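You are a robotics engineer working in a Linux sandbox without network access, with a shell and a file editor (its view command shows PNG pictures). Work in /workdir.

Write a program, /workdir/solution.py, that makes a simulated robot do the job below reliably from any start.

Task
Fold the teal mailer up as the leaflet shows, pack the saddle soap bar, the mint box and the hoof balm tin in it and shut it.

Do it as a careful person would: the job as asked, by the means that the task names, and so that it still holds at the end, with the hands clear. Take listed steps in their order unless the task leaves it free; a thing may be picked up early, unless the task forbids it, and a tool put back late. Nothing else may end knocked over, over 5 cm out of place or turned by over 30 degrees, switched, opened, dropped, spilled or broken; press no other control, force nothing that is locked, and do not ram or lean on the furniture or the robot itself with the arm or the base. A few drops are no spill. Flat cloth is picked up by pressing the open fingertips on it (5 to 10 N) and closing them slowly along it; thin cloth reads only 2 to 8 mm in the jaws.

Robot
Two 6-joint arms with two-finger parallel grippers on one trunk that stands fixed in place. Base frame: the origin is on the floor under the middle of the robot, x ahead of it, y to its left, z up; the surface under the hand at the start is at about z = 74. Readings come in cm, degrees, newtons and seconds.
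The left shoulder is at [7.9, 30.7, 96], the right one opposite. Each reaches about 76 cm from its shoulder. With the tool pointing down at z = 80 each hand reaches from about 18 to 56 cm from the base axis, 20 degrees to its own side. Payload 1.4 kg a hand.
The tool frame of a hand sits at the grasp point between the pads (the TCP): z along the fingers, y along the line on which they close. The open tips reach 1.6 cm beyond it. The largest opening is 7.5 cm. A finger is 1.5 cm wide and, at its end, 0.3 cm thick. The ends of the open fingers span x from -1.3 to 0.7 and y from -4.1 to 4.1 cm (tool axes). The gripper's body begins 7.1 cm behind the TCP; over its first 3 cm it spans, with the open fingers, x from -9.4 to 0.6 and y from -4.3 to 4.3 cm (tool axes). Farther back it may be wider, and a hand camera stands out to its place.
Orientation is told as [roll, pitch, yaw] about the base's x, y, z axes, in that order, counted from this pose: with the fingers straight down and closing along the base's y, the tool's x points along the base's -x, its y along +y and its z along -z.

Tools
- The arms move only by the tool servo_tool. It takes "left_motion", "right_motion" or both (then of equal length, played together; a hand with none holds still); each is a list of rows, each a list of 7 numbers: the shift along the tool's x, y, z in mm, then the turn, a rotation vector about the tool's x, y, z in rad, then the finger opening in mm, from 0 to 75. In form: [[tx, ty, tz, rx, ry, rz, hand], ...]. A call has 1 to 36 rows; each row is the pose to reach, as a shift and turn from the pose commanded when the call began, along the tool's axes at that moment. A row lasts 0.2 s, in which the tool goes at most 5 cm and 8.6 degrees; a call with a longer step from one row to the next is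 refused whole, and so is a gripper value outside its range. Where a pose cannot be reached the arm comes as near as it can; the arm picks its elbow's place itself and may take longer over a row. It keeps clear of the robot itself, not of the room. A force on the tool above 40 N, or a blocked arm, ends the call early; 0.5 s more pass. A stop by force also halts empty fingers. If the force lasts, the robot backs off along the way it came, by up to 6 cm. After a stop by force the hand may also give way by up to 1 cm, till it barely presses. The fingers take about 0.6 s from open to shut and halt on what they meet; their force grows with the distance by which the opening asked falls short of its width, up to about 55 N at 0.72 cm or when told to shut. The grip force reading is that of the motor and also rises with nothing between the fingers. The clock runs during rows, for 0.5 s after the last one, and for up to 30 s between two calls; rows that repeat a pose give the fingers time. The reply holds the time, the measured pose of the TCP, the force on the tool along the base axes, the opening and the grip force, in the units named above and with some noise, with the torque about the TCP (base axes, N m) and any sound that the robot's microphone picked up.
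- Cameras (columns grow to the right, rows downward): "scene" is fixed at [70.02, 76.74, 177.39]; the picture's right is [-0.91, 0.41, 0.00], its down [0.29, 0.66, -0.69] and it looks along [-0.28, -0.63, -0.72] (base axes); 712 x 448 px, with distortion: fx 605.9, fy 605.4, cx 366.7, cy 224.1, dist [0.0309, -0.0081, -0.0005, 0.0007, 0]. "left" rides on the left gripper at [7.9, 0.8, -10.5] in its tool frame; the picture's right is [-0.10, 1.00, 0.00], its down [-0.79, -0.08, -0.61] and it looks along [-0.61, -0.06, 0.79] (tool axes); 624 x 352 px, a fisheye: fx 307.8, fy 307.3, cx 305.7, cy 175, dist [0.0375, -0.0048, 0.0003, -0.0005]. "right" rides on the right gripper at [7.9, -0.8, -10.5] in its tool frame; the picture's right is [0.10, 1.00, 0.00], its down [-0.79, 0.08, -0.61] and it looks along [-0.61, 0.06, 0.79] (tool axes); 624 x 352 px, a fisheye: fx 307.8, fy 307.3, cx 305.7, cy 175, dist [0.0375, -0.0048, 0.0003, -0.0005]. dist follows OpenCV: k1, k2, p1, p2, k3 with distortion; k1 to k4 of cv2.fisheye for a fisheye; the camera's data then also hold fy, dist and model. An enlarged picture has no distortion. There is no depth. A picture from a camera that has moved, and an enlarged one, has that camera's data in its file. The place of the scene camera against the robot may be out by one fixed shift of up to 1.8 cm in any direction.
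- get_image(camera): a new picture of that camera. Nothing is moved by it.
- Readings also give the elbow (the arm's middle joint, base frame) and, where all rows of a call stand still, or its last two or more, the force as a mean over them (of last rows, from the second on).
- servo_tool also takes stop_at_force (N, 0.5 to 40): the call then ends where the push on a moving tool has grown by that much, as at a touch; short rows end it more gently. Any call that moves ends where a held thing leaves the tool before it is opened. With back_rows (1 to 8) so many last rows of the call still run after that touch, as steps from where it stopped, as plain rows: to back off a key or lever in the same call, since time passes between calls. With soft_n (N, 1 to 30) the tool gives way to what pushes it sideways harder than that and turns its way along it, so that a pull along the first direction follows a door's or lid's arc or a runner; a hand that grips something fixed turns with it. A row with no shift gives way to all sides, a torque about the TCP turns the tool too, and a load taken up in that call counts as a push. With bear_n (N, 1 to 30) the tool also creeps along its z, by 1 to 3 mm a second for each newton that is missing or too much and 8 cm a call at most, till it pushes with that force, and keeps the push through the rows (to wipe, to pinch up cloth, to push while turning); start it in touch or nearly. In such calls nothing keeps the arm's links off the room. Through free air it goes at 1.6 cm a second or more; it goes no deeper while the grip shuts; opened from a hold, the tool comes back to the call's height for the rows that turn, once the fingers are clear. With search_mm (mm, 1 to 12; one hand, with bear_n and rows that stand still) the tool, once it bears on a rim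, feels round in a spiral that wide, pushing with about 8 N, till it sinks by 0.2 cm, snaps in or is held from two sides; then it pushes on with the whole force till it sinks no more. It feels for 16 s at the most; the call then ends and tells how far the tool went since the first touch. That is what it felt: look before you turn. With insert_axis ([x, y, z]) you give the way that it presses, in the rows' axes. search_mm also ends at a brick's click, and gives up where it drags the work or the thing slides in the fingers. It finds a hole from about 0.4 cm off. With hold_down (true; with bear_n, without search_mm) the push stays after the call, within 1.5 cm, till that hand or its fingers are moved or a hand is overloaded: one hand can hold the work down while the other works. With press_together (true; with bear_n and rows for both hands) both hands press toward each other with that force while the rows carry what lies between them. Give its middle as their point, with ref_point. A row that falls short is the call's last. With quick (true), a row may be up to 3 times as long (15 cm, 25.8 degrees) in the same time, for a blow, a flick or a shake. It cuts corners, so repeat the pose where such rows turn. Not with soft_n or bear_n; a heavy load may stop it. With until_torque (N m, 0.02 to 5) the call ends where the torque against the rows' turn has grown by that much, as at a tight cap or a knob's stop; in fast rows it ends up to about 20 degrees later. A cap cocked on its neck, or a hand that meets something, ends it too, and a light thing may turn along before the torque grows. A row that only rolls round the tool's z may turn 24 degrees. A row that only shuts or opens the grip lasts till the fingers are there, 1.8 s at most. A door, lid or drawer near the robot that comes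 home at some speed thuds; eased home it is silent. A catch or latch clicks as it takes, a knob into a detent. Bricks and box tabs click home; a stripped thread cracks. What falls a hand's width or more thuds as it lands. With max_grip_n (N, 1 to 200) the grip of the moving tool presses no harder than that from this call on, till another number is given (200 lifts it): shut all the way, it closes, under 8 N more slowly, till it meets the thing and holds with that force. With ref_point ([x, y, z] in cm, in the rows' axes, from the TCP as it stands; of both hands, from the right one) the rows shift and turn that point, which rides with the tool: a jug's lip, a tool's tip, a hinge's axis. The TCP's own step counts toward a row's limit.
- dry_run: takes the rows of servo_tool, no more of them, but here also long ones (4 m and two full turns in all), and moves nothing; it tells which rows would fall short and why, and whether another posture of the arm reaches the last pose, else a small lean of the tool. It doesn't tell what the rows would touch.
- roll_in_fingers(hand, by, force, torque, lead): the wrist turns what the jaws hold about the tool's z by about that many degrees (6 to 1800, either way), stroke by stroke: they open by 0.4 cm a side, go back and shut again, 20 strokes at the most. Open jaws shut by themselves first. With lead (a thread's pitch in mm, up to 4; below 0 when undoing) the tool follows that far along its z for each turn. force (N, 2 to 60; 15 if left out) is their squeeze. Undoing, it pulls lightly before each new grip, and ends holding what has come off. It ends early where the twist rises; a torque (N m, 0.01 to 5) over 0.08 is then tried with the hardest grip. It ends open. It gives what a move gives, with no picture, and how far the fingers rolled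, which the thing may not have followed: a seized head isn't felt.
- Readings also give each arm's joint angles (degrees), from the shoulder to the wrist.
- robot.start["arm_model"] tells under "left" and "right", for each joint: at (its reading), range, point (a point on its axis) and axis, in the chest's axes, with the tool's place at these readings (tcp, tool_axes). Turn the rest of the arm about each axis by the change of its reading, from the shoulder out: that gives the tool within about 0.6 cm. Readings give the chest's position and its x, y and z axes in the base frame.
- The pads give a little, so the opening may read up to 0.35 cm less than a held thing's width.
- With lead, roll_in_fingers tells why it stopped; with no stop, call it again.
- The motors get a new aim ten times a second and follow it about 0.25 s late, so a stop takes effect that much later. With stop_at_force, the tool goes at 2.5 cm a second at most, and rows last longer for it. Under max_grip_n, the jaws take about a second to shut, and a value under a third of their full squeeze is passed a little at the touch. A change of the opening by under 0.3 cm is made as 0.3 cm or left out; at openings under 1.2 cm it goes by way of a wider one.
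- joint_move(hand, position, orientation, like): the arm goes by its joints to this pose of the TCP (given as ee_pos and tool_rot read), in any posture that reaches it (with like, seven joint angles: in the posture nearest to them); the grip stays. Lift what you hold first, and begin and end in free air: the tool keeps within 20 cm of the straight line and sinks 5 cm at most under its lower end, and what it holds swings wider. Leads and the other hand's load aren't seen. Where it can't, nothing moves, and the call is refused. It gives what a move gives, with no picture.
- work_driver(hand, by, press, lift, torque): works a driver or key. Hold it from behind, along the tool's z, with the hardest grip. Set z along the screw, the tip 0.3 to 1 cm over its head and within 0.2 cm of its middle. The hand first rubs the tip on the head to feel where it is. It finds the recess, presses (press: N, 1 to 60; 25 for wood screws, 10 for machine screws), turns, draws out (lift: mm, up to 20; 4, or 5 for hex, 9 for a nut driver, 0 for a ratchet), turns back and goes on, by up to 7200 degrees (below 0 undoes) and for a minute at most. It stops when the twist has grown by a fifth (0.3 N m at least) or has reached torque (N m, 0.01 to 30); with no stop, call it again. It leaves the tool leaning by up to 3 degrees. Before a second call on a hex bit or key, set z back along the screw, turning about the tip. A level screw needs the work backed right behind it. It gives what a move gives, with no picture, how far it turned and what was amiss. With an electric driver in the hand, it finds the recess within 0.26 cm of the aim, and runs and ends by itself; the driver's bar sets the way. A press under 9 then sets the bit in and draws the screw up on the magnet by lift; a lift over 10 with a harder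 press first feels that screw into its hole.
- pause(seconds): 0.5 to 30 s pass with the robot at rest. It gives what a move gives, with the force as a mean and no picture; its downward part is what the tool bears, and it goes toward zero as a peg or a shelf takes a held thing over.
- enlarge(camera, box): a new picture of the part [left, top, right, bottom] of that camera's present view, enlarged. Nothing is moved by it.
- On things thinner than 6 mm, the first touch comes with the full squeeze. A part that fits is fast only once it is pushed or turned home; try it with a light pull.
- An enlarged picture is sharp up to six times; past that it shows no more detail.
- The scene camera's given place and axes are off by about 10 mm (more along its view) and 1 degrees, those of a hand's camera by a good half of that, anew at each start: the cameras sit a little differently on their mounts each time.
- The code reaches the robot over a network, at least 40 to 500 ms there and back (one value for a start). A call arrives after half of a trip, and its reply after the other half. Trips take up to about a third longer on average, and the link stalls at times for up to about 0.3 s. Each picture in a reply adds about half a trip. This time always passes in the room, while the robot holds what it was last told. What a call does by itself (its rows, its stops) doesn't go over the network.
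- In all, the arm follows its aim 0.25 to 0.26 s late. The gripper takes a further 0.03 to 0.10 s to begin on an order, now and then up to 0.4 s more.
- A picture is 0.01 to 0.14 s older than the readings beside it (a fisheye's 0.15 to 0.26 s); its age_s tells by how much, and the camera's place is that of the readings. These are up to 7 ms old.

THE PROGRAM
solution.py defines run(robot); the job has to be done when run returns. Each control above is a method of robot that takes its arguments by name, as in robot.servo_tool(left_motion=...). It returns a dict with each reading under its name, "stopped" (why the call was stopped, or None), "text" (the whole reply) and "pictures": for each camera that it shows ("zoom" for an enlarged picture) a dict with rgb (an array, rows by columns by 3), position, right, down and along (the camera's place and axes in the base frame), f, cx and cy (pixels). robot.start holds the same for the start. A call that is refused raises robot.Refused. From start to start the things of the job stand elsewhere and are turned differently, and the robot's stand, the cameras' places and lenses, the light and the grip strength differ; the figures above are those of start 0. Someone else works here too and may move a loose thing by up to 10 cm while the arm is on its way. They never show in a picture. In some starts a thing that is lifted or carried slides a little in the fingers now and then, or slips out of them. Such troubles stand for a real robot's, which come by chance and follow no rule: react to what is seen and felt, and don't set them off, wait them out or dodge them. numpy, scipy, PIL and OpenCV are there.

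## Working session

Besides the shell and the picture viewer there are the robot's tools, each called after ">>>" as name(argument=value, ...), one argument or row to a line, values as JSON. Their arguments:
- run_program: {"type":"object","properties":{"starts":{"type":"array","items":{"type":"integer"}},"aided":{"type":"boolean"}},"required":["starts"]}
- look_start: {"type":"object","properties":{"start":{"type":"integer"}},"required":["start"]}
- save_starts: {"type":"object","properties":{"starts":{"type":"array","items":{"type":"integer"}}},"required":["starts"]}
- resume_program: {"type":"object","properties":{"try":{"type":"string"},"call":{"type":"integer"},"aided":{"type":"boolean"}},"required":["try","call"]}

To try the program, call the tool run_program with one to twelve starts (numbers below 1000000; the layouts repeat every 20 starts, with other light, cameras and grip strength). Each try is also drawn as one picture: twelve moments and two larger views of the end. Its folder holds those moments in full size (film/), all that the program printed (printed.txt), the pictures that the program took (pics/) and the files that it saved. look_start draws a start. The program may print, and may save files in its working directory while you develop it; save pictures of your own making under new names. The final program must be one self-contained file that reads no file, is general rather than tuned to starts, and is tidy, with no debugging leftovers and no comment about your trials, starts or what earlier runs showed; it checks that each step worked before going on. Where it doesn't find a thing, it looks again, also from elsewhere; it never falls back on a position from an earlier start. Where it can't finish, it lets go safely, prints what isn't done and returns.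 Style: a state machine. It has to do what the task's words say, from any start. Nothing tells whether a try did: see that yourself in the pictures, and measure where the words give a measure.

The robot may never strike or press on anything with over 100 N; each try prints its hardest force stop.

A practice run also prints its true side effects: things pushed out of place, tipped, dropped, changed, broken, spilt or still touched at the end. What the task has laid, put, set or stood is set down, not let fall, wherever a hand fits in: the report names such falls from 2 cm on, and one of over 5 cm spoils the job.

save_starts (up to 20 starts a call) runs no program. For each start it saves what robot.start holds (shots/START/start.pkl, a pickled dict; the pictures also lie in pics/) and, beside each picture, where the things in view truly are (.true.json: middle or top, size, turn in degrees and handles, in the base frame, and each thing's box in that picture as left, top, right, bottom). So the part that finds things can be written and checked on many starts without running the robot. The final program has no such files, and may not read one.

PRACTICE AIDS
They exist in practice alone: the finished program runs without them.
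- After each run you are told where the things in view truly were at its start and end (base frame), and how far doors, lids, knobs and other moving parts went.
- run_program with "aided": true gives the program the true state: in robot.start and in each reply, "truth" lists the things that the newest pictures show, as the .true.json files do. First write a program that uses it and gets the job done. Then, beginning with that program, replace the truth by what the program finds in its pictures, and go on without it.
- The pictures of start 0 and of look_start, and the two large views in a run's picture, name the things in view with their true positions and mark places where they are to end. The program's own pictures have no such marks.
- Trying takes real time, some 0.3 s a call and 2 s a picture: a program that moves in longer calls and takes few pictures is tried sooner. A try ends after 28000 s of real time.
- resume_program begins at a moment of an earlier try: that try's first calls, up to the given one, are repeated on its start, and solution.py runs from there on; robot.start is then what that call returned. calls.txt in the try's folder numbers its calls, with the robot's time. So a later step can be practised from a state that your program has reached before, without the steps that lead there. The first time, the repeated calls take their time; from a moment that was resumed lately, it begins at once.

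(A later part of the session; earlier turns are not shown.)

```bash
cd /workdir; sed -n 240,305p src/f_job.py; echo ------; cat src/c_rig.py
```

```text
            good = iter(misfits < 3)
            sessions = [(blank, [view for view in views if next(good)]) for blank, (_, views) in zip(blanks, sessions)]
            if misfits.max() < 3:
                break
        self.sessions = sessions
        self.rig.wait()
        for view in views:
            arm = self.rig.hands[view.hand]
            view.eye, view.axes = arm.camera(view.q + arm.deviation(view.q, view.lead))
        for arm in self.rig.hands.values():
            arm.recalibrated(self.rig.reply)
        return blanks[-1]

    def survey(self):
        views = []
        for pose in SURVEY:
            self.both(pose, SQUARE, rest=5)
            views += [self.rig.view(hand) for hand in HANDS]
        blank = search_blank(views)
        if blank is None:
            raise Setback('no flat mailer is in sight')
        self.mailer = self.fit_arms(blank, views)
        self.ground = Ground(views, self.mailer)
        self.plan = Plan(self.ground)
        self.lead = self.plan.lead
        self.spots = {item: spot for item in ITEMS if (spot := self.find(item, views))}

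    def calibrate(self):
        views, stand = [], self.stand().but({'x': max(self.mailer['x'], 36)})
        self.both(ASIDE)
        for hand, arm in self.rig.hands.items():
            for pose in [self.placed(hand, pose, stand) for pose in CLOSE_VIEWS] + [self.placed(hand, LOOK, self.stand())]:
                if arm.ease(pose) > 0:
                    self.rig.move({hand: [pose]}, speed=3, turn=6, rest=5)
                    views.append(self.rig.view(hand))
            self.go(hand, ASIDE, speed=3.5)
        self.mailer = self.fit_arms(self.mailer, views)
        self.calibrated = True
        self.look()

    def recover(self):
        """Lets go and backs out the way that the fingers came; the mailer has then to be found anew."""
        self.lost = self.mailer is not None
        for _ in range(3):
            try:
                return self.back_out()
            except (Setback, self.rig.robot.Refused) as setback:
                print('  setback in backing out:', setback)

    def back_out(self):
        rig, paths = self.rig, {}
        if rig.adrift:
            rig.regain()
        if rig.laden:
            self.carrier.put_aside(rig.laden)
        for hand, arm in rig.hands.items():
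            held = rig.at(hand).gap
            free = Pose(arm.pose.tip, arm.pose.R, min(held + 2, 7.5) if held > 0.1 else 0)
            away = [free._replace(tip=free.tip - back * free.R[:, 2] + rise * EZ) for back, rise in ((8, 1), (5, 1), (0, 5))]
            low = free.tip[2] < TABLE + 18
            paths[hand] = [free._replace(gap=arm.pose.gap), free, free, max(away, key=lambda pose: min(arm.ease(pose), 0)) if low else free]
        rig.move(paths, speed=1.5)

    # ------------------------------------------------------------ folding

    def shift(self, goal=None):
------


# ---------------------------------------------------------------- motion

Pose = namedtuple('Pose', 'tip R gap push at', defaults=(0.0, np.zeros(3), TIP))
Pose.__doc__ = """Place of the point between the fingertips, attitude, opening, and the push on the work
with the point of the tool where it acts."""

ROW_SHIFT, ROW_TURN, ROWS_IN_CALL = 4.8, 8.2, 36


def between(a, b, part):
    R = rotvec(part * logrot(b.R @ a.R.T)) @ a.R
    return Pose(a.tip + part * (b.tip - a.tip), R, *(x + part * (y - x) for x, y in zip(a[2:], b[2:])))


def turn_between(a, b):
    return np.linalg.norm(logrot(a @ b.T))


def read_pose(reply, hand, gap):
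    R = Rotation.from_euler('xyz', reply[hand + '_tool_rot'], degrees=True).as_matrix() @ DOWN
    return Pose(vec(*reply[hand + '_ee_pos']), R, gap)


class Hand(Arm):
    """Turns wanted poses and pushes into aims for the soft, sticky joints."""

    def __init__(self, hand, start):
        super().__init__(hand, start)
        self.name = hand
        self.take_over(start, min(start[hand + '_finger_gap'], 7.5))

    def take_over(self, reply, gap):
        """Goes on from where the arm is read to be, as at the start and after a stop."""
        self.aim, self.lead = read_pose(reply, self.name, gap), np.zeros(6)
        self.recalibrated(reply)

    def recalibrated(self, reply):
        self.pose = self.measured(reply)._replace(gap=self.aim.gap)
        self.q = self.joints(self.pose)[0]

    def measured(self, reply):
        q = read_joints(reply, self.name)
        chain = forward(self.side, q + self.deviation(q, self.lead))
        return Pose(chain.tcp + chain.R @ TIP, chain.R, reply[self.name + '_finger_gap'])

    def joints(self, pose):
        return inverse(self.side, pose.tip - pose.R @ TIP, pose.R)

    def ease(self, *poses):
        """How easily all these poses are taken up; below 0, one is out of reach or too near the trunk."""
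        solutions = [(*self.joints(pose), pose.gap) for pose in poses]
        return min(min(margin - 4, 5 * (trunk_clearance(self.side, q, gap) - 0.7)) for q, margin, gap in solutions)

    def sweep(self, pose, start=None):
        """A path to the pose that turns each joint evenly, and so stays within its range."""
        start = start or self.pose
        chains = forward(self.side, np.linspace(self.joints(start)[0], self.joints(pose)[0], 9)[1:-1])
        gaps = np.linspace(start.gap, pose.gap, 9)[1:-1]
        return [Pose(tcp + R @ TIP, R, gap) for tcp, R, gap in zip(chains.tcp, chains.R, gaps)] + [pose]

    def aim_at(self, pose):
        """The pose of the TCP to ask for, so that the tool takes up this pose and pushes as it tells."""
        q = self.joints(pose)[0]
        self.lead = np.clip(self.lead + 6 * (q - self.q), -DEAD_BAND, DEAD_BAND)
        self.q, self.pose = q, pose
        chain = forward(self.side, q)
        give = joint_torques(chain, chain.tcp + chain.R @ pose.at, pose.push) / STIFFNESS
        q = np.clip(q - self.deviation(q, self.lead) + self.lead - DROOP + give, JOINT_LOW, JOINT_HIGH)
        tcp, R = forward(self.side, q)[:2]
        return Pose(tcp + max(0.3 - trunk_clearance(self.side, q, pose.gap), 0) * EX, R, pose.gap)

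    def row(self, aim):
        shift, turn = self.aim.R.T @ (aim.tip - self.aim.tip), logrot(self.aim.R.T @ aim.R)
        return [*map(float, np.r_[10 * shift, np.radians(turn), np.clip(10 * aim.gap, 0, 75)])]


class Rig:
    """Both arms and their cameras."""

    def __init__(self, robot):
        self.robot, self.reply = robot, robot.start
        self.hands = {hand: Hand(hand, robot.start) for hand in HANDS}
        self.clicked, self.laden, self.adrift = False, None, False

    def move(self, paths, speed=2.5, turn=5.0, rest=0, **options):
        """Takes each hand through its poses, in straight lines and in step with the other hand.
        speed and turn are per row of 0.2 s; rest rows at the end let the arm catch up."""
        legs = max(map(len, paths.values()))
        paths = {hand: [self.hands[hand].pose, *path] + path[-1:] * (legs - len(path)) for hand, path in paths.items()}
        steps = {hand: [] for hand in paths}
        for leg in range(legs):
            ends = {hand: path[leg:leg + 2] for hand, path in paths.items()}
            count = int(np.ceil(max(max(np.linalg.norm(b.tip - a.tip) / speed, turn_between(a.R, b.R) / turn,
                                        np.linalg.norm(b.push - a.push) / 2.5, abs(b.gap - a.gap) / speed / 2, 0.5)
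                                    for a, b in ends.values())))
            for hand, (a, b) in ends.items():
                steps[hand] += [between(a, b, (i + 1) / count) for i in range(count)]
        self.play({hand: poses + poses[-1:] * rest for hand, poses in steps.items()}, **options)

    def play(self, steps, **options):
        if any(self.hands[hand].joints(pose)[1] < -1 for hand, poses in steps.items() for pose in poses):
            raise Setback('a pose is out of reach')
        aims = [{hand: self.hands[hand].aim_at(pose) for hand, pose in zip(steps, poses)}
                for poses in zip(*steps.values())]
        while aims:
            aims = self.send(aims, options)

    def send(self, aims, options):
        """Sends as many of the aims as fit into one call and gives those that are still to go."""
        before = {hand: arm.aim for hand, arm in self.hands.items()}
        rows, last = [], before
        for aim in aims:
            count = 1 + int(max(max(np.linalg.norm(pose.tip - last[hand].tip) / ROW_SHIFT,
                                    turn_between(pose.R, last[hand].R) / ROW_TURN) for hand, pose in aim.items()))
            rows += [{hand: between(last[hand], pose, (i + 1) / count) for hand, pose in aim.items()}
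                     for i in range(count)]
            last = aim
        sent = rows[:ROWS_IN_CALL]
        self.note(self.robot.servo_tool(**options, **{hand + '_motion': [self.hands[hand].row(row[hand]) for row in sent]
                                                      for hand in sent[0]}))
        for hand, aim in sent[-1].items():
            self.hands[hand].aim = aim
        trouble = self.reply['stopped'] or ('short by' in self.reply['text'] and 'an arm fell short')
        if not trouble:
            return rows[ROWS_IN_CALL:]
        self.adrift = not self.reply['stopped']
        row = re.search(r'row (\d+)', trouble)
        if row and 'left the tool' in trouble and not self.laden:
            for hand, arm in self.hands.items():
                arm.aim = read_pose(self.reply, hand, arm.aim.gap)
            return [{**before, **aim} for aim in rows[min(int(row[1]), len(sent)) - 1:]]
        for arm in self.hands.values():
            arm.take_over(self.reply, arm.aim.gap)
        raise Setback(trouble)

    def note(self, reply):
        self.reply = reply
        self.clicked |= 'click' in reply['text'].lower()

    def regain(self):
        """After a row fell short the commanded pose is unknown; a move by joints sets it anew."""
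        for hand, arm in self.hands.items():
            orientation = Rotation.from_matrix(arm.aim.R @ DOWN).as_euler('xyz', degrees=True)
            self.note(self.robot.joint_move(hand=hand, position=arm.aim.tip.tolist(), orientation=orientation.tolist(),
                                            like=self.reply[hand + '_joint angles']))
        self.adrift = False

    def wait(self, seconds=0.5):
        self.note(self.robot.pause(seconds=seconds))

    def at(self, hand):
        return self.hands[hand].measured(self.reply)

    def view(self, hand, picture=None):
        picture = picture or self.robot.get_image(camera=hand)['pictures'][hand]
        arm = self.hands[hand]
        R = picture_axes(picture) @ arm.seat[1].T
        q = inverse(arm.side, picture['position'] - R @ arm.seat[0], R)[0]
        return View(hand, picture, q, arm.lead, arm.camera(q + arm.deviation(q, arm.lead)))
```

```bash
cd /workdir; sed -n 380,540p src/d_moves.py; echo -----; sed -n 1,110p src/d_moves.py
```

```text
        def pose(z, push=0):
            return Pose(vec(8.6, 0, HEIGHT + z), tool(90, (4, 10)), 0, -push * EZ)

        self.go(hand, pose(5), rest=1)
        self.go(hand, pose(1), pose(0.3), speed=0.8)
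        for push in (6, 12, 17, 22):
            self.go(hand, pose(0.3, push), speed=0.8, rest=3)
            if self.rig.clicked or self.where(hand)[2] < HEIGHT - 1.2:
                break
        self.let_go(hand)

    def on_lid(self, x, reach, ahead=0.0):
        """The point at reach from the lid's hinge and so far ahead of its inner face."""
        up, inward = swing(EY, EZ, self.mailer['back'] + self.mailer['lid'])
        hinge = vec(x, HALF_DEPTH, CARD / 2) + HEIGHT * swing(EY, EZ, self.mailer['back'])[0]
        return hinge + reach * up + ahead * inward

    def lid_turn(self, more=0.0):
        """The turn from an upright lid to the lid as it leans."""
        return rot(EX, self.mailer['back'] + self.mailer['lid'] - 90 + more)

    def holding_lid(self, slope, gap=0.0, ahead=0.0, push=0.0, press=0.0, away=0.0):
        """The fingers astride the open lid's side, with the lid at that slope."""
        R = rot(EX, max(slope, HELD_SLOPE) - 90) @ tool(90, (-66, 0))
        along, normal = swing(EY, EZ, slope)
        return Pose(self.on_lid(6.6, 0) + 5.2 * along + ahead * normal - away * R[:, 2], R, gap, push * normal - press * along)

    def clasp_lid(self, hand):
        """Takes the open lid between the fingers from the side and holds it nearly upright."""
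        start = min(self.mailer['back'] + self.mailer['lid'], HELD_SLOPE)
        self.go(hand, self.holding_lid(start, 7.5, away=10))
        self.go(hand, self.holding_lid(start, 7.5), speed=1.5)
        self.go(hand, *(self.holding_lid(slope, 4, 1.8, 2.5) for slope in steps(start, HELD_SLOPE + 8, 8)),
                self.holding_lid(HELD_SLOPE, 2), speed=1)
        self.pinch(hand, 'lid')
        self.mailer = self.mailer.but({'lid': HELD_SLOPE - self.mailer['back']})

    def stand_lid(self, hand):
        """Presses the mailer down by the clasped lid and bends that past the upright, so that it stays standing."""
        self.go(hand, self.holding_lid(HELD_SLOPE, press=6), self.holding_lid(103, push=1, press=6), speed=0.6, turn=4, rest=8)
        self.go(hand, self.holding_lid(88, press=3), self.holding_lid(88), speed=0.8, turn=4)

    def circle(self, hand, pose, hinge, axis, angle, peak, force, most_steps=12):
        """Leads a flap round its hinge along pose(angle, push). Each step starts from where the flap is felt
        to be, and the push grows where it lags."""
        for _ in range(most_steps):
            goal = min(angle + 30, peak + 4)
            self.go(hand, pose((angle + goal) / 2, force), pose(goal, force), speed=1.2, turn=6, rest=1)
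            wanted, found = (np.cross(axis, place - hinge) for place in (pose(goal, force).tip, self.where(hand)))
            lag = np.degrees(np.arctan2(np.cross(found, wanted) @ axis, found @ wanted))
            angle, force = goal - lag, np.clip(force + 0.13 * lag, 1, 13)
            if angle > peak - 5:
                break

    def at_tuck(self, angle, push=0.0, off=0.0, away=0.0, way=1):
        """The jaws astride the tuck flap, with the rear finger on it (way 1) or the front finger under it (way -1).
        The other hand holds the lid, which still gives a little."""
        slope = self.mailer['back'] + self.mailer['lid'] + angle
        along, normal = swing(EY, EZ, slope)
        R, inward = rot(EX, np.clip(slope, 85, 158) - 90) @ tool(90, (-45, 0)), way * normal
        place = self.on_lid(0.5, LID_LENGTH) + 3.5 * along - (off + CARD / 2) * inward + 0.16 * push * inward[1] * EY
        return Pose(place - away * R[:, 2], R, 4.5, push * inward, CORNER - 2.25 * way * EY)

    def fold_tuck(self, hand, peak):
        """The rear finger's pad leads the tuck flap over, then its tip bends it on and down."""
        pose, rest = self.at_tuck, min(self.mailer['tuck'], 70)
        self.go(hand, pose(rest, 0, 2.1, 7))
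        self.go(hand, pose(rest, 0, 2.1), speed=1.5, rest=1)
        self.go(hand, pose(rest), *(pose(angle, 5) for angle in steps(rest + 12, 85, 10)), speed=0.5, turn=4)
        self.circle(hand, pose, self.on_lid(0.5, LID_LENGTH), EX, 85, peak, 5, most_steps=2)
        self.rig.wait(SET_TIME)
        self.go(hand, *map(pose, steps(peak - 10, 82, 15)), pose(82, 0, 1.5), pose(82, 0, 1.5, 7), speed=1.5)

    def unbend_tuck(self, hand):
        """Lifts a tuck flap that is bent too far: it has to bear on the front wall to keep the lid shut."""
        pose, rest = partial(self.at_tuck, way=-1), self.mailer['tuck']
        self.go(hand, pose(rest, 0, 2.1, 7))
        self.go(hand, pose(rest, 0, 2.1), speed=1.5, rest=1)
        self.go(hand, pose(rest), *(pose(angle, 0.5) for angle in steps(rest - 12, 40, 10)), speed=0.5, turn=4, rest=2)
        self.rig.wait(SET_TIME / 2)
        self.go(hand, *map(pose, steps(50, 78, 15)), pose(78, 0, 2.1), pose(78, 0, 2.1, 7), speed=1.5)

    def fold_wing(self, hand, peak, give, follow=0.0):
        """Circles the wing's hinge with the fingertip. The lid follows forward by so much at first,
        and gives way backward at the end."""
        turn, rest = self.lid_turn(), min(self.mailer[f'{hand} wing'], 50)

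        def pose(angle, push=0.0, away=0.0):
            along, normal = swing(EX, -turn[:, 1], angle)
            R = rot(turn[:, 2], -np.interp(angle, (40, 130), (8, 42))) @ tool(0, (-72, 0))
            hinge = self.on_lid(WING_HINGE, 5.2, np.interp(angle, (rest - 10, rest + 15, 110, 160), (0, follow, follow, -give)))
            place = hinge + np.interp(angle, (45, 80, 105, 135), (4, 3.4, 3.4, 4)) * along - 0.15 * normal
            return Pose(place - away * R[:, 2], R, 0, push * normal, CORNER)

        self.go(hand, pose(rest - 30, away=7))
        self.go(hand, pose(rest - 30), speed=1.5, rest=1)
        self.circle(hand, pose, self.on_lid(WING_HINGE, 5.2, follow), -turn[:, 2], rest - 5, peak, 2.2)
        self.rig.wait(SET_TIME / 2)
        self.go(hand, *map(pose, steps(peak - 10, 65, 20)), pose(65, 0, 8), speed=1.5)

    def ease_wing(self, hand):
        """Closes the jaws loosely round a wing that leans in, and so sets it square: else it would land on the goods."""
        def pose(x, gap, away=0.0):
            R = tool(0, (0, 66))
            return Pose(self.on_lid(x, 5, 3.8) - away * R[:, 2], R, gap)

        self.go(hand, Pose(vec(14, -6, 16), tool(20, (-10, 45)), 4.5), pose(7.5, 4.5, 5))
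        self.go(hand, pose(7.5, 4.5), speed=1.2, rest=1)
        self.go(hand, pose(WING_HINGE + 0.3, 0.9), speed=0.3, rest=3)
        self.go(hand, pose(WING_HINGE + 0.1, 3.5), speed=0.6, rest=1)
        self.go(hand, pose(WING_HINGE + 0.1, 3.5, 5), Pose(vec(14, -6, 16), tool(20, (-10, 45)), 4.5), speed=2)

    @staticmethod
    def on_closing_lid(opening, back_from_edge=0.0):
        """A point on the lid's middle line, with the lid at that angle above the rim."""
        return vec(0.5, HALF_DEPTH, HEIGHT + CARD / 2) + (LID_LENGTH - back_from_edge) * swing(-EY, EZ, opening)[0]

    def opening(self):
        """The lid's angle above the rim."""
        return 180 - self.mailer['back'] - self.mailer['lid']

    def take_lid(self, hand):
        """One fingertip levels the tuck flap, bends it well in with a push toward the lid's hinge,
        and draws the lid over; then the jaws pinch the two."""
        def pose(opening, tuck, gap, push=NO_PUSH, off=0.0):
            opening = min(opening, self.opening())
            along, normal = swing(EY, EZ, 180 - opening + tuck)
            place = self.on_closing_lid(opening) + 3.4 * along - (0.15 + off) * normal
            R = rot(EX, np.interp(opening, (35, 60, 70, 100), (25, 0, 0, 8))) @ tool(90, (-35, 0))
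            return Pose(place, R, gap, push, CORNER + gap / 2 * EY)

        rest, push = self.mailer['tuck'], vec(0, 1, -4.2)
        self.go(hand, pose(180, rest, 6, off=3))
        self.go(hand, pose(180, rest, 6, off=0.8), speed=0.8, rest=1)
        self.go(hand, pose(rest + 18, rest + 12, 6, 0.3 * push), pose(96, 110, 5.5, push), speed=0.4, rest=1)
        self.go(hand, pose(80, 120, 4.8, push), pose(70, 124, 3.7, push), speed=0.4, rest=1)
        self.go(hand, pose(63, 134, 2.8, -4.5 * EZ), speed=0.3, rest=2)

    def pressing_lid(self, opening, force, lean=-8, gap=5):
        """The rear finger on the lid."""
        place = self.on_closing_lid(opening, 3.3) + 0.15 * EZ
        return Pose(place, rot(EX, lean) @ tool(90, (-35, 0)), gap, -force * EZ, CORNER - gap / 2 * EY)

    def lower_lid(self, hand):
        """Carries the pinched tuck flap in behind the front wall, and leaves the lid under the rear finger."""
        def pinch(opening):
            R = rot(EX, 65 - opening) @ tool(90, (-35, 0))
            place = self.on_closing_lid(opening) + 3.15 * swing(EY, EZ, -opening - 23)[0]
            return Pose(place, R, 2.8, -4.5 * EZ, CORNER)

        self.go(hand, *map(pinch, steps(min(self.opening(), 60), 24, 6)), speed=0.4, turn=2.5, rest=1)
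        self.go(hand, self.pressing_lid(23, 4, 36, 3.4), self.pressing_lid(21, 4, 15, 4.5), self.pressing_lid(17, 4),
                speed=0.5, turn=4)

    def press_lid(self, hand, force):
        self.go(hand, self.pressing_lid(8, 5), self.pressing_lid(0, 8), self.pressing_lid(0, force), speed=0.4)
        self.rig.wait(SET_TIME)
        self.let_go(hand)
-----


# ---------------------------------------------------------------- strokes

NO_PUSH = np.zeros(3)
OUTER_PAD = vec(0, -3.75, 1.6)
CORNER = vec(0.7, 0, 1.6)
SQUARE = Mailer({'x': 38.5, 'y': 0, 'yaw': -90})
STRADDLE = tool(90, (-30, 0))
HELD_SLOPE = 80     # of the lid while a hand holds it
HALF_ROLLED = 55    # degrees of curl in a side wall
SET_TIME = 7        # s for which a crease is held bent, so that it springs back less


def swing(out, up, angle):
    """A flap's direction and its normal, once it is turned by angle from out toward up."""
    return cosd(angle) * out + sind(angle) * up, cosd(angle) * up - sind(angle) * out


def steps(first, last, step):
    return np.linspace(first, last, 1 + int(np.ceil(abs(last - first) / step)))


class Moves:
    """The strokes that fold the card. Their poses are told in the mailer's frame as for the right hand,
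    by the place of the tool's point that does the work, and are mirrored for the left hand."""

    def __init__(self, rig, mailer):
        self.rig, self.mailer = rig, mailer

    def placed(self, hand, pose, mailer=None):
        mailer, side = mailer or self.mailer, SIDE[hand]
        mirror, at = vec(side, 1, 1), pose.at * vec(1, side, 1)
        R = mailer.R @ (mirror[:, None] * pose.R * vec(1, side, 1))
        return Pose(mailer.world(mirror * pose.tip) - R @ (at - TIP), R, pose.gap, mailer.R @ (mirror * pose.push), at)

    def go(self, hand, *poses, **options):
        self.rig.move({hand: [self.placed(hand, pose) for pose in poses]}, **options)

    def where(self, hand):
        pose = self.rig.at(hand)
        return self.mailer.local(pose.tip + pose.R @ (self.rig.hands[hand].pose.at - TIP)) * vec(SIDE[hand], 1, 1)

    def shut(self, hand, force=200):
        """Shuts the jaws where they are and gives the width that they hold."""
        self.rig.move({hand: [self.rig.hands[hand].pose._replace(gap=0)]}, speed=4, rest=3, max_grip_n=force)
        return self.rig.at(hand).gap

    def pinch(self, hand, what):
        """Shuts the jaws on one layer of card, once the hand has got to where it was sent."""
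        if np.linalg.norm(self.rig.at(hand).tip - self.rig.hands[hand].pose.tip) > 1.8 or not 0.05 < self.shut(hand) < 0.7:
            raise Setback(f'the {what} is not in the fingers')

    def hold(self, hand, x, y, force=22, above=5, lean=(-38, 0), brace=0.0):
        """Presses the fingertips on card that lies flat; brace is the share that pushes toward the other hand."""
        def pose(z, push=0):
            return Pose(vec(x, y, z), tool(90, lean), 0, -push * vec(brace, 0, 1))

        self.go(hand, pose(above), pose(2))
        self.go(hand, pose(0.5), pose(0.5), pose(0.4, force), speed=0.5, rest=1)

    @staticmethod
    def astride_front(gap, away=0.0, height=3.0, push=0.0):
        return Pose(vec(4, -HALF_DEPTH - CARD, height) - away * STRADDLE[:, 2], STRADDLE, gap, -push * EZ)

    def clasp(self, hand, force=18, height=1.8, opening=5.5):
        """Pinches the front wall, which holds it upright and draws the mailer to the jaws' middle, and presses it down."""
        self.go(hand, self.astride_front(opening, 9, height))
        self.go(hand, self.astride_front(opening, 0, height), self.astride_front(2, 0, height), speed=1.2)
        self.pinch(hand, 'front wall')
        x, y, _ = self.mailer.world((self.where(hand) - self.astride_front(0).tip) * EY)
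        self.mailer = self.mailer.but({'x': x, 'y': y})
        self.go(hand, self.astride_front(0, 0, height, force), rest=1)

    def tilt(self, hand, angle=5):
        """Rolls the clasped mailer toward this hand, so that its far side flap lifts; gives the pose before."""
        before, turn = self.rig.hands[hand].pose, rot(self.mailer.R[:, 1], SIDE[hand] * angle)
        pivot = self.mailer.world(SIDE[hand] * HALF_WIDTH * EX)
        self.rig.move({hand: [before._replace(push=NO_PUSH), Pose(pivot + turn @ (before.tip - pivot), turn @ before.R)]},
                      turn=2, rest=1)
        return before

    def unclasp(self, hand, opening=5):
        pose = self.rig.hands[hand].pose._replace(push=NO_PUSH)
        free = pose._replace(gap=opening)
        self.rig.move({hand: [pose, free, free, free._replace(tip=free.tip - 9 * free.R[:, 2])]}, speed=1.5)

    def let_go(self, hand, rise=5):
        pose = self.rig.hands[hand].pose._replace(push=NO_PUSH)
        self.rig.move({hand: [pose, pose._replace(tip=pose.tip + rise * EZ)]})

    def drag(self, goal, spots):
        """Slides the mailer to goal under both hands' fingertips, each on the handiest of the spots on its side."""
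        way = [self.mailer.toward(goal, part) for part in np.linspace(0, 1, 5)]

        def press(hand, spot, mailer, z=CARD, force=0, pull=NO_PUSH):
            R = self.placed(hand, Pose(EX, tool(80, (-24, 4))), SQUARE).R
            return Pose(mailer.world(vec(SIDE[hand] * spot[0], spot[1], z)), R, 0, pull - force * EZ)

        def handiness(hand, spot):
            poses = [press(hand, spot, mailer) for mailer in way]
            return min(self.rig.hands[hand].ease(*poses), 25, *(2 * (-SIDE[hand] * pose.tip[1]) + 10 for pose in poses))

        chosen = {hand: max(spots, key=lambda spot: handiness(hand, spot)) for hand in HANDS}

        def run(*stages, **options):
            self.rig.move({hand: [press(hand, spot, *stage) for stage in stages] for hand, spot in chosen.items()},
                          **options)

        def pulled(hand, spot):
```

```bash
cd /workdir; cat dev/w.py; echo ----; cat dev/o.py; echo ----; cat dev/tr.sh dev/lg.sh dev/seq.sh; ls runs/148_start136 | head -80; grep -c clamp runs/148_*/log.txt
```

```text
import io
ZOOM=(); WATCH=('lid','tuck','left wing','right wing'); STOP=None; SNAP=False; TRACE=(); FIRST=None; COUNT=None; QUIET=()
def dumps(obj):
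    class P(pickle.Pickler):
        def persistent_id(s,o):
            if isinstance(o,Spy): return 'robot'
            if isinstance(o,type) and globals().get(o.__name__) is o: return o.__name__
    f=io.BytesIO(); P(f).dump(obj); return f.getvalue()
def loads(b,robot=None):
    class U(pickle.Unpickler):
        def persistent_load(s,n): return robot if n=='robot' else globals()[n]
    return U(io.BytesIO(b)).load()
def pack_view(v): return dict(hand=v.hand,picture=dict(rgb=cv2.imencode('.png',v.rgb)[1],f=v.focal[0],fy=v.focal[1],cx=v.centre[0],cy=v.centre[1],dist=v.lens[:-1][::-1]),q=v.q,lead=v.lead,pose=(v.eye,v.axes))
def brief(m,seen=None): return f"M({m['x']:.1f},{m['y']:.1f},{m['yaw']:.0f}) "+' '.join(f"{abbr(k)}{'=' if seen is None or k in seen else '~'}{m[k]:.0f}" for k in NAMES[1:] if abs(m[k])>2.5)
class Dev(Job):
    off={k:0 for k in PLACE}; state=()
    @property
    def spy(s): return s.rig.robot
    def record(s,kind,views,**more):
        pickle.dump(dict(kind=kind,state=s.state,n=s.spy.n,views=[pack_view(v) for v in views],truth=s.spy.truth,seen=s.seen(views),off=s.off,mailer=s.mailer and s.mailer.values,**more),open(f'rec_{s.spy.n:03d}_{kind}.pkl','wb'))
    def seen(s,views): return {n for v in views for n in getattr(v,'names',())}
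    def aided(s): return 'teal mailer' in s.spy.truth
    def fit_arms(s,blank,views):
        s.record('cal',views,blank=blank.values,arms={h:(a.errors,a.seat) for h,a in s.rig.hands.items()}); m=super().fit_arms(blank,views)
        if s.aided(): t=s.spy.mailer(); s.off={k:m[k]-t[k] for k in PLACE}
        print('  cal',len(s.sessions[-1][1]),'of',len(views),brief(m),'off',np.array(list(s.off.values()))); return m
    def survey(s):
        super().survey(); print('  places',brief(s.plan.first),brief(s.plan.work),s.lead)
    lost=False
    def measure(s,views,expected):
        s.record('look',views); m,s.agreement=super().measure(views,expected); err=''
        if s.aided():
            t=s.spy.mailer(); seen={SHORT.get(n[12:]) for n in s.seen(views)}
            err=f"| {np.array([m[k]-t[k]-s.off[k] for k in PLACE])} "+' '.join(f'{abbr(k)}{m[k]-t[k]:+.0f}' for k in NAMES[1:] if k in seen and abs(m[k]-t[k])>5)
        print(f'  saw a{s.agreement:.2f}',brief(m),err); return m,s.agreement
    def find(s,item,views,boxed=False):
        s.record('find'+item.name[0],views,item=item.name,level=TABLE+CARD*boxed); t=s.spy.truth.get(item.name) if item.name in s.seen(views) else None
        spot=super().find(item,views,boxed)
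        print('  find',item.name.split()[-2],spot and f'{(s.mailer.local(spot.centre) if boxed else spot.centre)[:2]} {spot.heading:.0f} f{spot.fit:.2f}',*(('err',spot.centre[:2]-t['centre'][:2]) if t and spot else ())); return spot
    def attempt(s,state):
        if STOP and state[0] in STOP: print('stop before',state); raise SystemExit
        s.done=getattr(s,'done',0)+1
        if COUNT and s.done>COUNT: raise SystemExit
        s.state=state; print(f'{s.spy.n} t{s.spy.time:.0f}',*state); super().attempt(state)
        s.keep()
    def keep(s):
        for _,views in s.sessions:
            for v in views: [v.__dict__.pop(k,0) for k in list(v.__dict__) if getattr(v.__dict__[k],'size',0)>1000]
        s.rig.reply={k:v for k,v in s.rig.reply.items() if k not in('pictures','truth')}
        open(f'ck_{s.spy.n:03d}.pkl','wb').write(pickle.dumps(dict(n=s.spy.n,time=s.spy.time,job=dumps(s),truth=s.spy.truth,scene={k:v for k,v in s.spy.scene.items() if k!='rgb'})))
Rig.clicked=False
_view=Rig.view
def view(rig,hand,picture=None):
    v=_view(rig,hand,picture); v.names=list(getattr(rig.robot,'new',())); return v
Rig.view=view
_move=Rig.move; _aim=Hand.aim_at; CLAMP={}
def aim_at(h,pose):
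    a=_aim(h,pose); CLAMP[h.name]=max(CLAMP.get(h.name,0),.3-trunk_clearance(h.side,h.q,pose.gap)); return a
Hand.aim_at=aim_at
def move(rig,paths,**o):
    f=sys._getframe(1); names=[]
    while f: names.append((f.f_code.co_name,f.f_lineno)); f=f.f_back
    names=[n for n in names if n[0] not in('go','move')]; hit=[n for n in names if n[0] in TRACE]
    try: _move(rig,paths,**o)
    finally:
        for h,c in CLAMP.items():
            if c>.5: print(f'    clamp {rig.robot.n} {names[0][0]}:{names[0][1]} {h[0]} {c:.1f}')
        CLAMP.clear()
        if hit:
            m=JOB.mailer; n=rig.robot.n
            for h in HANDS:
                p,w=rig.at(h),rig.hands[h].pose; k=vec(SIDE[h],1,1)
                if h in paths or np.abs(p.tip-w.tip).max()>.6: print(f"    {n} {names[0][0]} {h[0]}{'' if h in paths else '(idle)'} tip={(m.local(p.tip)*k).round(1)} e={((p.tip-w.tip)@m.R*k).round(1)} dR={(logrot(p.R@w.R.T)@m.R).round(0)} g={p.gap:.2f}")
            if SNAP and hit[0][0] not in QUIET:
                new={}
                if SNAP is True or 'z' in SNAP: zoom(rig.robot,m,*ZOOM); new.update(rig.robot.new)
                for h in HANDS:
                    if SNAP is not True and h[0] in SNAP: rig.robot.get_image(camera=h); new.update(rig.robot.new)
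                t=new.get('teal mailer'); print('       ',t and f"M({t['centre'][0]},{t['centre'][1]},{t['centre'][2]},{t['yaw']:.0f})",' '.join(f"{abbr(SHORT[n[12:]])}={t['now']:.0f}" for n,t in new.items() if SHORT.get(n[12:]) in WATCH))
Rig.move=move
def zoom(spy,m,at=(0,3,5),half=17):
    c=spy.scene; d=m.world(at)-c['position']; z=d@c['along']; u=c['cx']+c['f']*(d@c['right'])/z; v=c['cy']+c['f']*(d@c['down'])/z; r=half*c['f']/z
    spy.enlarge(camera='scene',box=[int(b) for b in (max(0,u-r*1.5),max(0,v-r),min(712,u+r*1.5),min(448,v+r))])
def begin(robot):
    if not CHECKPOINTS: return Dev(Spy(robot))
    D=[pickle.loads(zlib.decompress(base64.b64decode(c))) for c in CHECKPOINTS]; J=[(d,loads(d['job'],Spy(robot,d['n']))) for d in D]
    d,job=min(J,key=lambda j:abs(j[1].rig.reply['time']-robot.start['time'])); spy=job.rig.robot; spy.scene=d['scene']
    if spy.truth or 'truth' in robot.start: spy.truth=d['truth']
    job.spots={next((i for i in ITEMS if i.name==k),k):v for k,v in job.spots.items()}; job.done=0; job.tries.clear(); return job
@logged
def run(robot):
    global JOB
    JOB=job=begin(robot)
    try:
        if FIRST: FIRST(job)
        job.run(); print(f'end {job.spy.n} t{job.spy.time:.0f}')
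    except SystemExit: pass
----
TRACE=('roll_side','lock_side','bend_front_wall'); SNAP=False
----
#!/bin/bash
# tr.sh RUN_startN: trace with the truth on the same line
python3 - "$1" <<'P'
import sys,re
out=[]
for l in open(f'/workdir/runs/{sys.argv[1]}/log.txt'):
    l=l.rstrip()
    if l.startswith('       ') and out: out[-1]+=' | '+' '.join(sorted(l.split()))
    else: out.append(re.sub(r"; the commanded.*|\['stopped.*",'',l))
print('\n'.join(re.sub(r' +',' ',re.sub(r'(?<=\d)\.(?=[ \]])','',o))[:210] for o in out))
P
#!/bin/bash
# lg.sh RUN_startN [from] [to]: compact log
awk -v a=${2:-0} -v b=${3:-9999} '/^[0-9]+ t[0-9]+ /{n=$1} n>=a && n<=b' /workdir/runs/$1/log.txt | sed "s/ \['.*//; s/ \[\".*//; s/[lr][fb]e=\(89\|9[01]\) //g; s/[lr][oti]=90 //g; s/front=\(89\|9[01]\) //; s/back=\(89\|9[01]\) //; s/ [lr]t+[6-9] [lr]i-[6-9]//g; s/  */ /g; s/; the commanded pose is now the measured one//" | cut -c1-${W:-200}
#!/bin/bash
# seq.sh RUN: state sequences after front_wall
for r in /workdir/runs/$1_start*; do echo "== ${r##*start}: $(awk '/^[0-9]+ t[0-9]+ /{printf "%s%s ",$3,($3=="pack"||$3=="park")?"":(" " substr($4,1,1)); st=$3; h=substr($4,1,1)} /click/{printf "[c] "} /^[a-zN].*( - |done)/{printf "<%s> ",substr($0,index($0," - ")+3,44)} /saw/{o=""; n=split(st=="ears"?("back," h "fe," h "be"):st=="back_upright"?"back":st=="tuck"?"tuck,lw,rw":(st~/wing/)?(h "w"):"",K,","); for(i=1;i<=n;i++) if(match($0," " K[i] "=[-0-9]+")) o=o (o?",":"") substr($0,RSTART+length(K[i])+2,RLENGTH-length(K[i])-2); if(o) printf "(%s) ",o}' $r/log.txt | sed 's/back_upright/up/g; s/square_wing/sq/g; s/survey //; s/calibrate/cal/; s/_wall//g; s/  */ /g')"; done
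calls.txt
ck_016.pkl
ck_035.pkl
ck_049.pkl
ck_059.pkl
ck_066.pkl
ck_109.pkl
ck_138.pkl
ck_148.pkl
ck_158.pkl
ck_175.pkl
ck_188.pkl
ck_208.pkl
ck_222.pkl
ck_242.pkl
ck_256.pkl
ck_282.pkl
ck_308.pkl
ck_322.pkl
ck_325.pkl
ck_331.pkl
ck_351.pkl
ck_376.pkl
ck_410.pkl
ck_429.pkl
ck_444.pkl
film
film.png
log.txt
pics
printed.txt
rec_015_cal.pkl
rec_016_findh.pkl
rec_016_findm.pkl
rec_016_finds.pkl
rec_019_finds.pkl
rec_021_finds.pkl
rec_024_finds.pkl
rec_026_finds.pkl
rec_034_finds.pkl
rec_038_findh.pkl
rec_040_findh.pkl
rec_048_findh.pkl
rec_059_look.pkl
rec_066_look.pkl
rec_105_cal.pkl
rec_109_look.pkl
rec_138_look.pkl
rec_148_look.pkl
rec_158_look.pkl
rec_175_look.pkl
rec_188_look.pkl
rec_208_look.pkl
rec_222_look.pkl
rec_242_look.pkl
rec_256_look.pkl
rec_282_look.pkl
rec_308_look.pkl
rec_311_finds.pkl
rec_313_finds.pkl
rec_318_look.pkl
rec_325_look.pkl
rec_331_finds.pkl
rec_331_look.pkl
rec_334_findm.pkl
rec_336_findm.pkl
rec_341_look.pkl
rec_351_findm.pkl
rec_351_look.pkl
rec_359_findh.pkl
rec_361_findh.pkl
rec_366_look.pkl
rec_376_findh.pkl
rec_376_look.pkl
rec_410_look.pkl
rec_429_look.pkl
rec_444_look.pkl
solution.py
runs/148_start128/log.txt:0
runs/148_start129/log.txt:0
runs/148_start130/log.txt:0
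runs/148_start131/log.txt:0
runs/148_start132/log.txt:0
runs/148_start133/log.txt:0
runs/148_start134/log.txt:0
runs/148_start135/log.txt:0
runs/148_start136/log.txt:2
runs/148_start137/log.txt:0
runs/148_start138/log.txt:0
runs/148_start139/log.txt:0
```

```bash
cd /workdir; dev/lg.sh 148_start136 300 450; grep clamp runs/148_start136/log.txt; sed -n 205,240p src/f_job.py; grep -n "ITEMS\b" src/a_base.py src/b_model.py | head; grep -n -A8 "^ITEMS" src/*.py; grep -n "HALF_DEPTH\|HALF_WIDTH\|^HEIGHT\|LID_LENGTH" src/a_base.py src/b_model.py | head
```

```text
308 t894 pack saddle soap bar
pack saddle soap bar
 find soap [54.3 28.65] 0 f0.89 err [ 0.5 -1.15]
 find soap [54.15 28.6 ] -1 f0.87 err [ 0.35 -1.2 ]
 saw a0.80 M(37.1,-6.2,-91) lid=-49 rw=6 | [-0.16 -0.15 -0.31] lt+10 li-9 rt+10
 ! 320 stopped in row 10 (left hand): the held thing left the tool
 setback: stopped in row 10 (left hand): the held thing left the tool
322 t933 look
look
 saw a0.78 M(37.1,-6.3,-91) lid=-47 rw=6 | [-0.24 -0.28 -0.15] lt+10 li-9 rt+10 ri-10
325 t938 pack saddle soap bar
pack saddle soap bar
 saw a0.80 M(37.1,-6.3,-90) lid=-47 rw=6 | [-0.23 -0.21 -0.1 ] lt+10 li-9 rt+10 ri-10
 find soap [-4.46 0.47] 180 f0.73 err [ 1.05 -0.5 ]
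331 t954 pack mint box
pack mint box
 find mint [42.5 36.3] 51 f0.91 err [ 0.7 -0.8]
 find mint [42.4 36.25] 52 f0.91 err [ 0.6 -0.85]
 saw a0.83 M(37.1,-6.2,-91) lid=-49 rw=5 | [-0.28 -0.17 -0.48] lt+10 li-9 rt+10
 saw a0.77 M(37.5,-6.3,-90) lid=-51 rw=7 | [-0.18 -0.23 0.27] lt+10 li-9 rt+10 ri-10
 find mint [0.97 1.3 ] -1 f0.84 err [-0.1 -1.05]
351 t1005 pack hoof balm tin
pack hoof balm tin
 find balm [ 47.2 -30. ] 0 f0.81 err [-1.2 -1. ]
 find balm [ 46.95 -29.95] 0 f0.73 err [-1.45 -0.95]
 saw a0.75 M(37.6,-7.3,-90) lid=-49 rw=7 | [-0.1 -0.47 0.7 ] lt+10 li-9 rt+10 ri-9
 saw a0.82 M(37.4,-7.2,-90) lid=-50 rw=7 | [-0.17 -0.31 -0.06] lt+10 li-9 rt+10 ri-9
 find balm [ 3.44 -0.18] 0 f0.64 err [-0.2 -0.5]
376 t1070 tuck
tuck
 saw a0.78 M(38.0,-7.1,-90) lid=-4 tuck=80 rw=90 | [-0.17 -0.24 0.63] lt+10 li-9 rt+10 ri-9
410 t1172 wing left
wing left
 saw a0.77 M(37.8,-7.1,-90) lid=-15 tuck=81 lw=91 rw=90 | [-0.17 -0.28 0.02] lt+10 li-9 rt+10 ri-9
429 t1223 close
close
 saw a0.81 M(37.7,-7.2,-90) back=92 lid=92 tuck=90 lw=90 rw=90 | [-0.26 -0.3 0.43] lid+10 tuck-7 lt+10 li-9 rt+10
The mailer is folded, packed and shut.
end 444 t1270
    clamp 107 both:1778 r 0.6
    clamp 180 bend_front_wall:1087 r 0.6
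                self.both(pose, rest=5)
                views += [self.rig.view(hand) for hand in HANDS]
            mailer, agreement = self.measure(views, self.mailer)
            if agreement < LEAST_AGREEMENT:
                mailer, agreement = self.measure(views, search_near(views, self.mailer))
            if agreement >= LEAST_AGREEMENT:
                self.mailer, self.lost = mailer, False
                return
        raise Setback('the mailer is not to be made out')

    def measure(self, views, expected):
        fixed = [name for hand in self.locked for name in side_creases(hand)]
        return estimate(views, expected, [name for name in CREASES if name not in fixed])

    def check_in_place(self, hand):
        """Makes sure, with this hand's camera, that the mailer still stands where it was last seen."""
        mailer, agreement = self.measure([self.rig.view(hand)], self.mailer)
        if agreement < LEAST_AGREEMENT - 0.2 or not mailer.near(self.mailer, 1.8, 8):
            raise Setback('the mailer has moved')

    def in_box(self, points):
        return np.all(np.abs(self.mailer.local(points)[..., :2]) < (8, 4.6), -1)

    def find(self, item, views, boxed=False):
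        if boxed:
            return find_item(item, views, self.in_box, CARD)
        return find_item(item, views, lambda points: on_map(self.ground.table, points) > 0)

    def fit_arms(self, blank, views):
        """Adds these views of the flat blank to the arms' calibration; gives the blank's true place."""
        sessions = self.sessions + [(blank, [view for view in views if fit_camera(view, blank) > 50])]
        for _ in range(2):
            if min(sum(view.hand == hand for view in sessions[-1][1]) for hand in HANDS) < 2:
                raise Setback('too few pictures show the blank')
            blanks, misfits = calibrate(self.rig.hands, sessions)
            good = iter(misfits < 3)
src/b_model.py:440:ITEMS = [Item('saddle soap bar', 7.2, 4.4, 1.8, 'yellow', -4.0),
src/b_model.py:440:ITEMS = [Item('saddle soap bar', 7.2, 4.4, 1.8, 'yellow', -4.0),
src/b_model.py-441-         Item('mint box', 7.6, 4.0, 1.7, 'red', 1.4),
src/b_model.py-442-         Item('hoof balm tin', 5.0, 5.0, 1.8, 'green', 5.0)]
src/b_model.py-443-
src/b_model.py-444-
src/b_model.py-445-def tint(view, item):
src/b_model.py-446-    """How much each pixel speaks for this thing (1) or against it (-1); card and fingers may hide it."""
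src/b_model.py-447-    red, green, blue = np.moveaxis(np.log(cv2.GaussianBlur(view.rgb.astype(np.float32), (0, 0), 0.7) + 4), -1, 0)
src/b_model.py-448-    reddish, yellowish = red - green, green - blue
src/b_model.py:4:HALF_WIDTH, HALF_DEPTH, HEIGHT = 9.33, 5.15, 6.3
src/b_model.py:9:LID_LENGTH = TUCK_HINGE - LID_HINGE
src/b_model.py:24:    add('base', None, (0, 0), (1, 0), both([(HALF_WIDTH, -HALF_DEPTH), (HALF_WIDTH, HALF_DEPTH)]))
src/b_model.py:25:    add('front', 'base', (0, -HALF_DEPTH), (-1, 0),
src/b_model.py:26:        both([(0.3, -10.34), (0.8, -10.6), (1.12, -FRONT_END), (EAR_HINGE, -FRONT_END), (EAR_HINGE, -HALF_DEPTH)]))
src/b_model.py:27:    add('back', 'base', (0, HALF_DEPTH), (1, 0), both([(EAR_HINGE, HALF_DEPTH), (EAR_HINGE, LID_HINGE)]))
src/b_model.py:37:        ('outer', 'base', HALF_WIDTH, [(HALF_WIDTH, -HALF_DEPTH), (9.8, -5.28), (TOP_HINGE, -5.28),
src/b_model.py:38:                                       (TOP_HINGE, 5.28), (9.8, 5.28), (HALF_WIDTH, HALF_DEPTH)]),
```

```bash
cd /workdir; grep -h "find" runs/148_start1*/log.txt | awk '{print}' | grep -v "err" | head -5; for r in runs/148_start1*; do echo "== $r"; awk '/^[0-9]+ t[0-9]+ pack/{p=1} p && /find/' $r/log.txt | grep -v "\[ *[0-9][0-9]\." | cut -c1-90; done
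```

```text
  find soap None
  find soap None
  find soap None
  find soap None
== runs/148_start128
  find soap [-3.8   1.52] -2 f0.79 err [0.05 0.4 ]
  find mint [0.98 1.1 ] -2 f0.87 err [0.2  0.35]
  find balm [3.47 0.03] 0 f0.66 err [0.2  0.85]
== runs/148_start129
  find soap [-4.19  1.33] 178 f0.84 err [-0.1  -0.85]
  find mint [0.8  1.21] -2 f0.86 err [-0.25 -0.8 ]
  find balm [ 3.58 -0.13] 0 f0.65 err [-0.35 -0.3 ]
== runs/148_start130
  find soap [-4.25  1.1 ] -4 f0.85 err [-0.1 -2.4]
  find mint [1.32 1.2 ] -2 f0.85 err [-0.35 -2.55]
  find balm [3.15 0.77] 0 f0.66 err [ 0.05 -2.35]
== runs/148_start131
  find soap [-4.12  1.59] -4 f0.85 err [ 0.85 -0.15]
  find mint [0.99 1.29] -4 f0.80 err [ 0.65 -0.25]
  find balm [ 3.67 -0.11] 0 f0.60 err [0.7  0.25]
== runs/148_start132
  find soap [-4.21  1.19] -2 f0.85 err [ 0.55 -1.05]
  find mint [0.99 1.16] 0 f0.81 err [ 0.35 -1.15]
  find balm [3.73 0.07] 2 f0.61 err [ 0.4  -0.65]
== runs/148_start133
  find soap [-3.78  1.49] -2 f0.79 err [-0.8   0.15]
  find mint [0.97 1.37] -3 f0.80 err [-0.75  0.1 ]
  find balm [3.27 0.11] 0 f0.67 err [-0.65  0.6 ]
== runs/148_start134
  find soap [-4.35  1.21] -2 f0.86 err [ 0.85 -0.7 ]
  find mint [0.97 1.22] -2 f0.84 err [ 0.65 -0.8 ]
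  find balm [ 3.73 -0.02] 0 f0.66 err [ 0.6 -0.5]
== runs/148_start135
  find soap None
  find soap None
  find soap None
  find soap [-3.72  1.57] 176 f0.87 err [-0.05 -1.45]
  find mint [1.03 1.26] 2 f0.85 err [-0.35 -1.4 ]
  find balm [ 3.55 -0.08] 0 f0.61 err [-0.5 -1. ]
== runs/148_start136
  find soap [-4.46  0.47] 180 f0.73 err [ 1.05 -0.5 ]
  find mint [0.97 1.3 ] -1 f0.84 err [-0.1  -1.05]
  find balm [ 3.44 -0.18] 0 f0.64 err [-0.2 -0.5]
== runs/148_start137
  find soap [-4.04  1.17] 177 f0.87 err [-0.2  0.2]
  find mint [1.09 1.46] -4 f0.87 err [-0.15  0.15]
  find balm [3.74 0.13] 1 f0.67 err [-0.25  0.55]
== runs/148_start138
  find soap [-4.21  1.14] 176 f0.87 err [-0.6 -0.1]
  find mint [1.01 1.22] -4 f0.86 err [-0.75 -0.1 ]
  find balm [3.71 0.09] 0 f0.68 err [-0.7  0.3]
== runs/148_start139
  find soap [-3.96  1.05] -2 f0.85 err [0.6  0.15]
  find mint [1.39 1.03] -2 f0.83 err [0.6 0. ]
  find balm [3.71 0.19] 0 f0.67 err [0.7  0.35]
```

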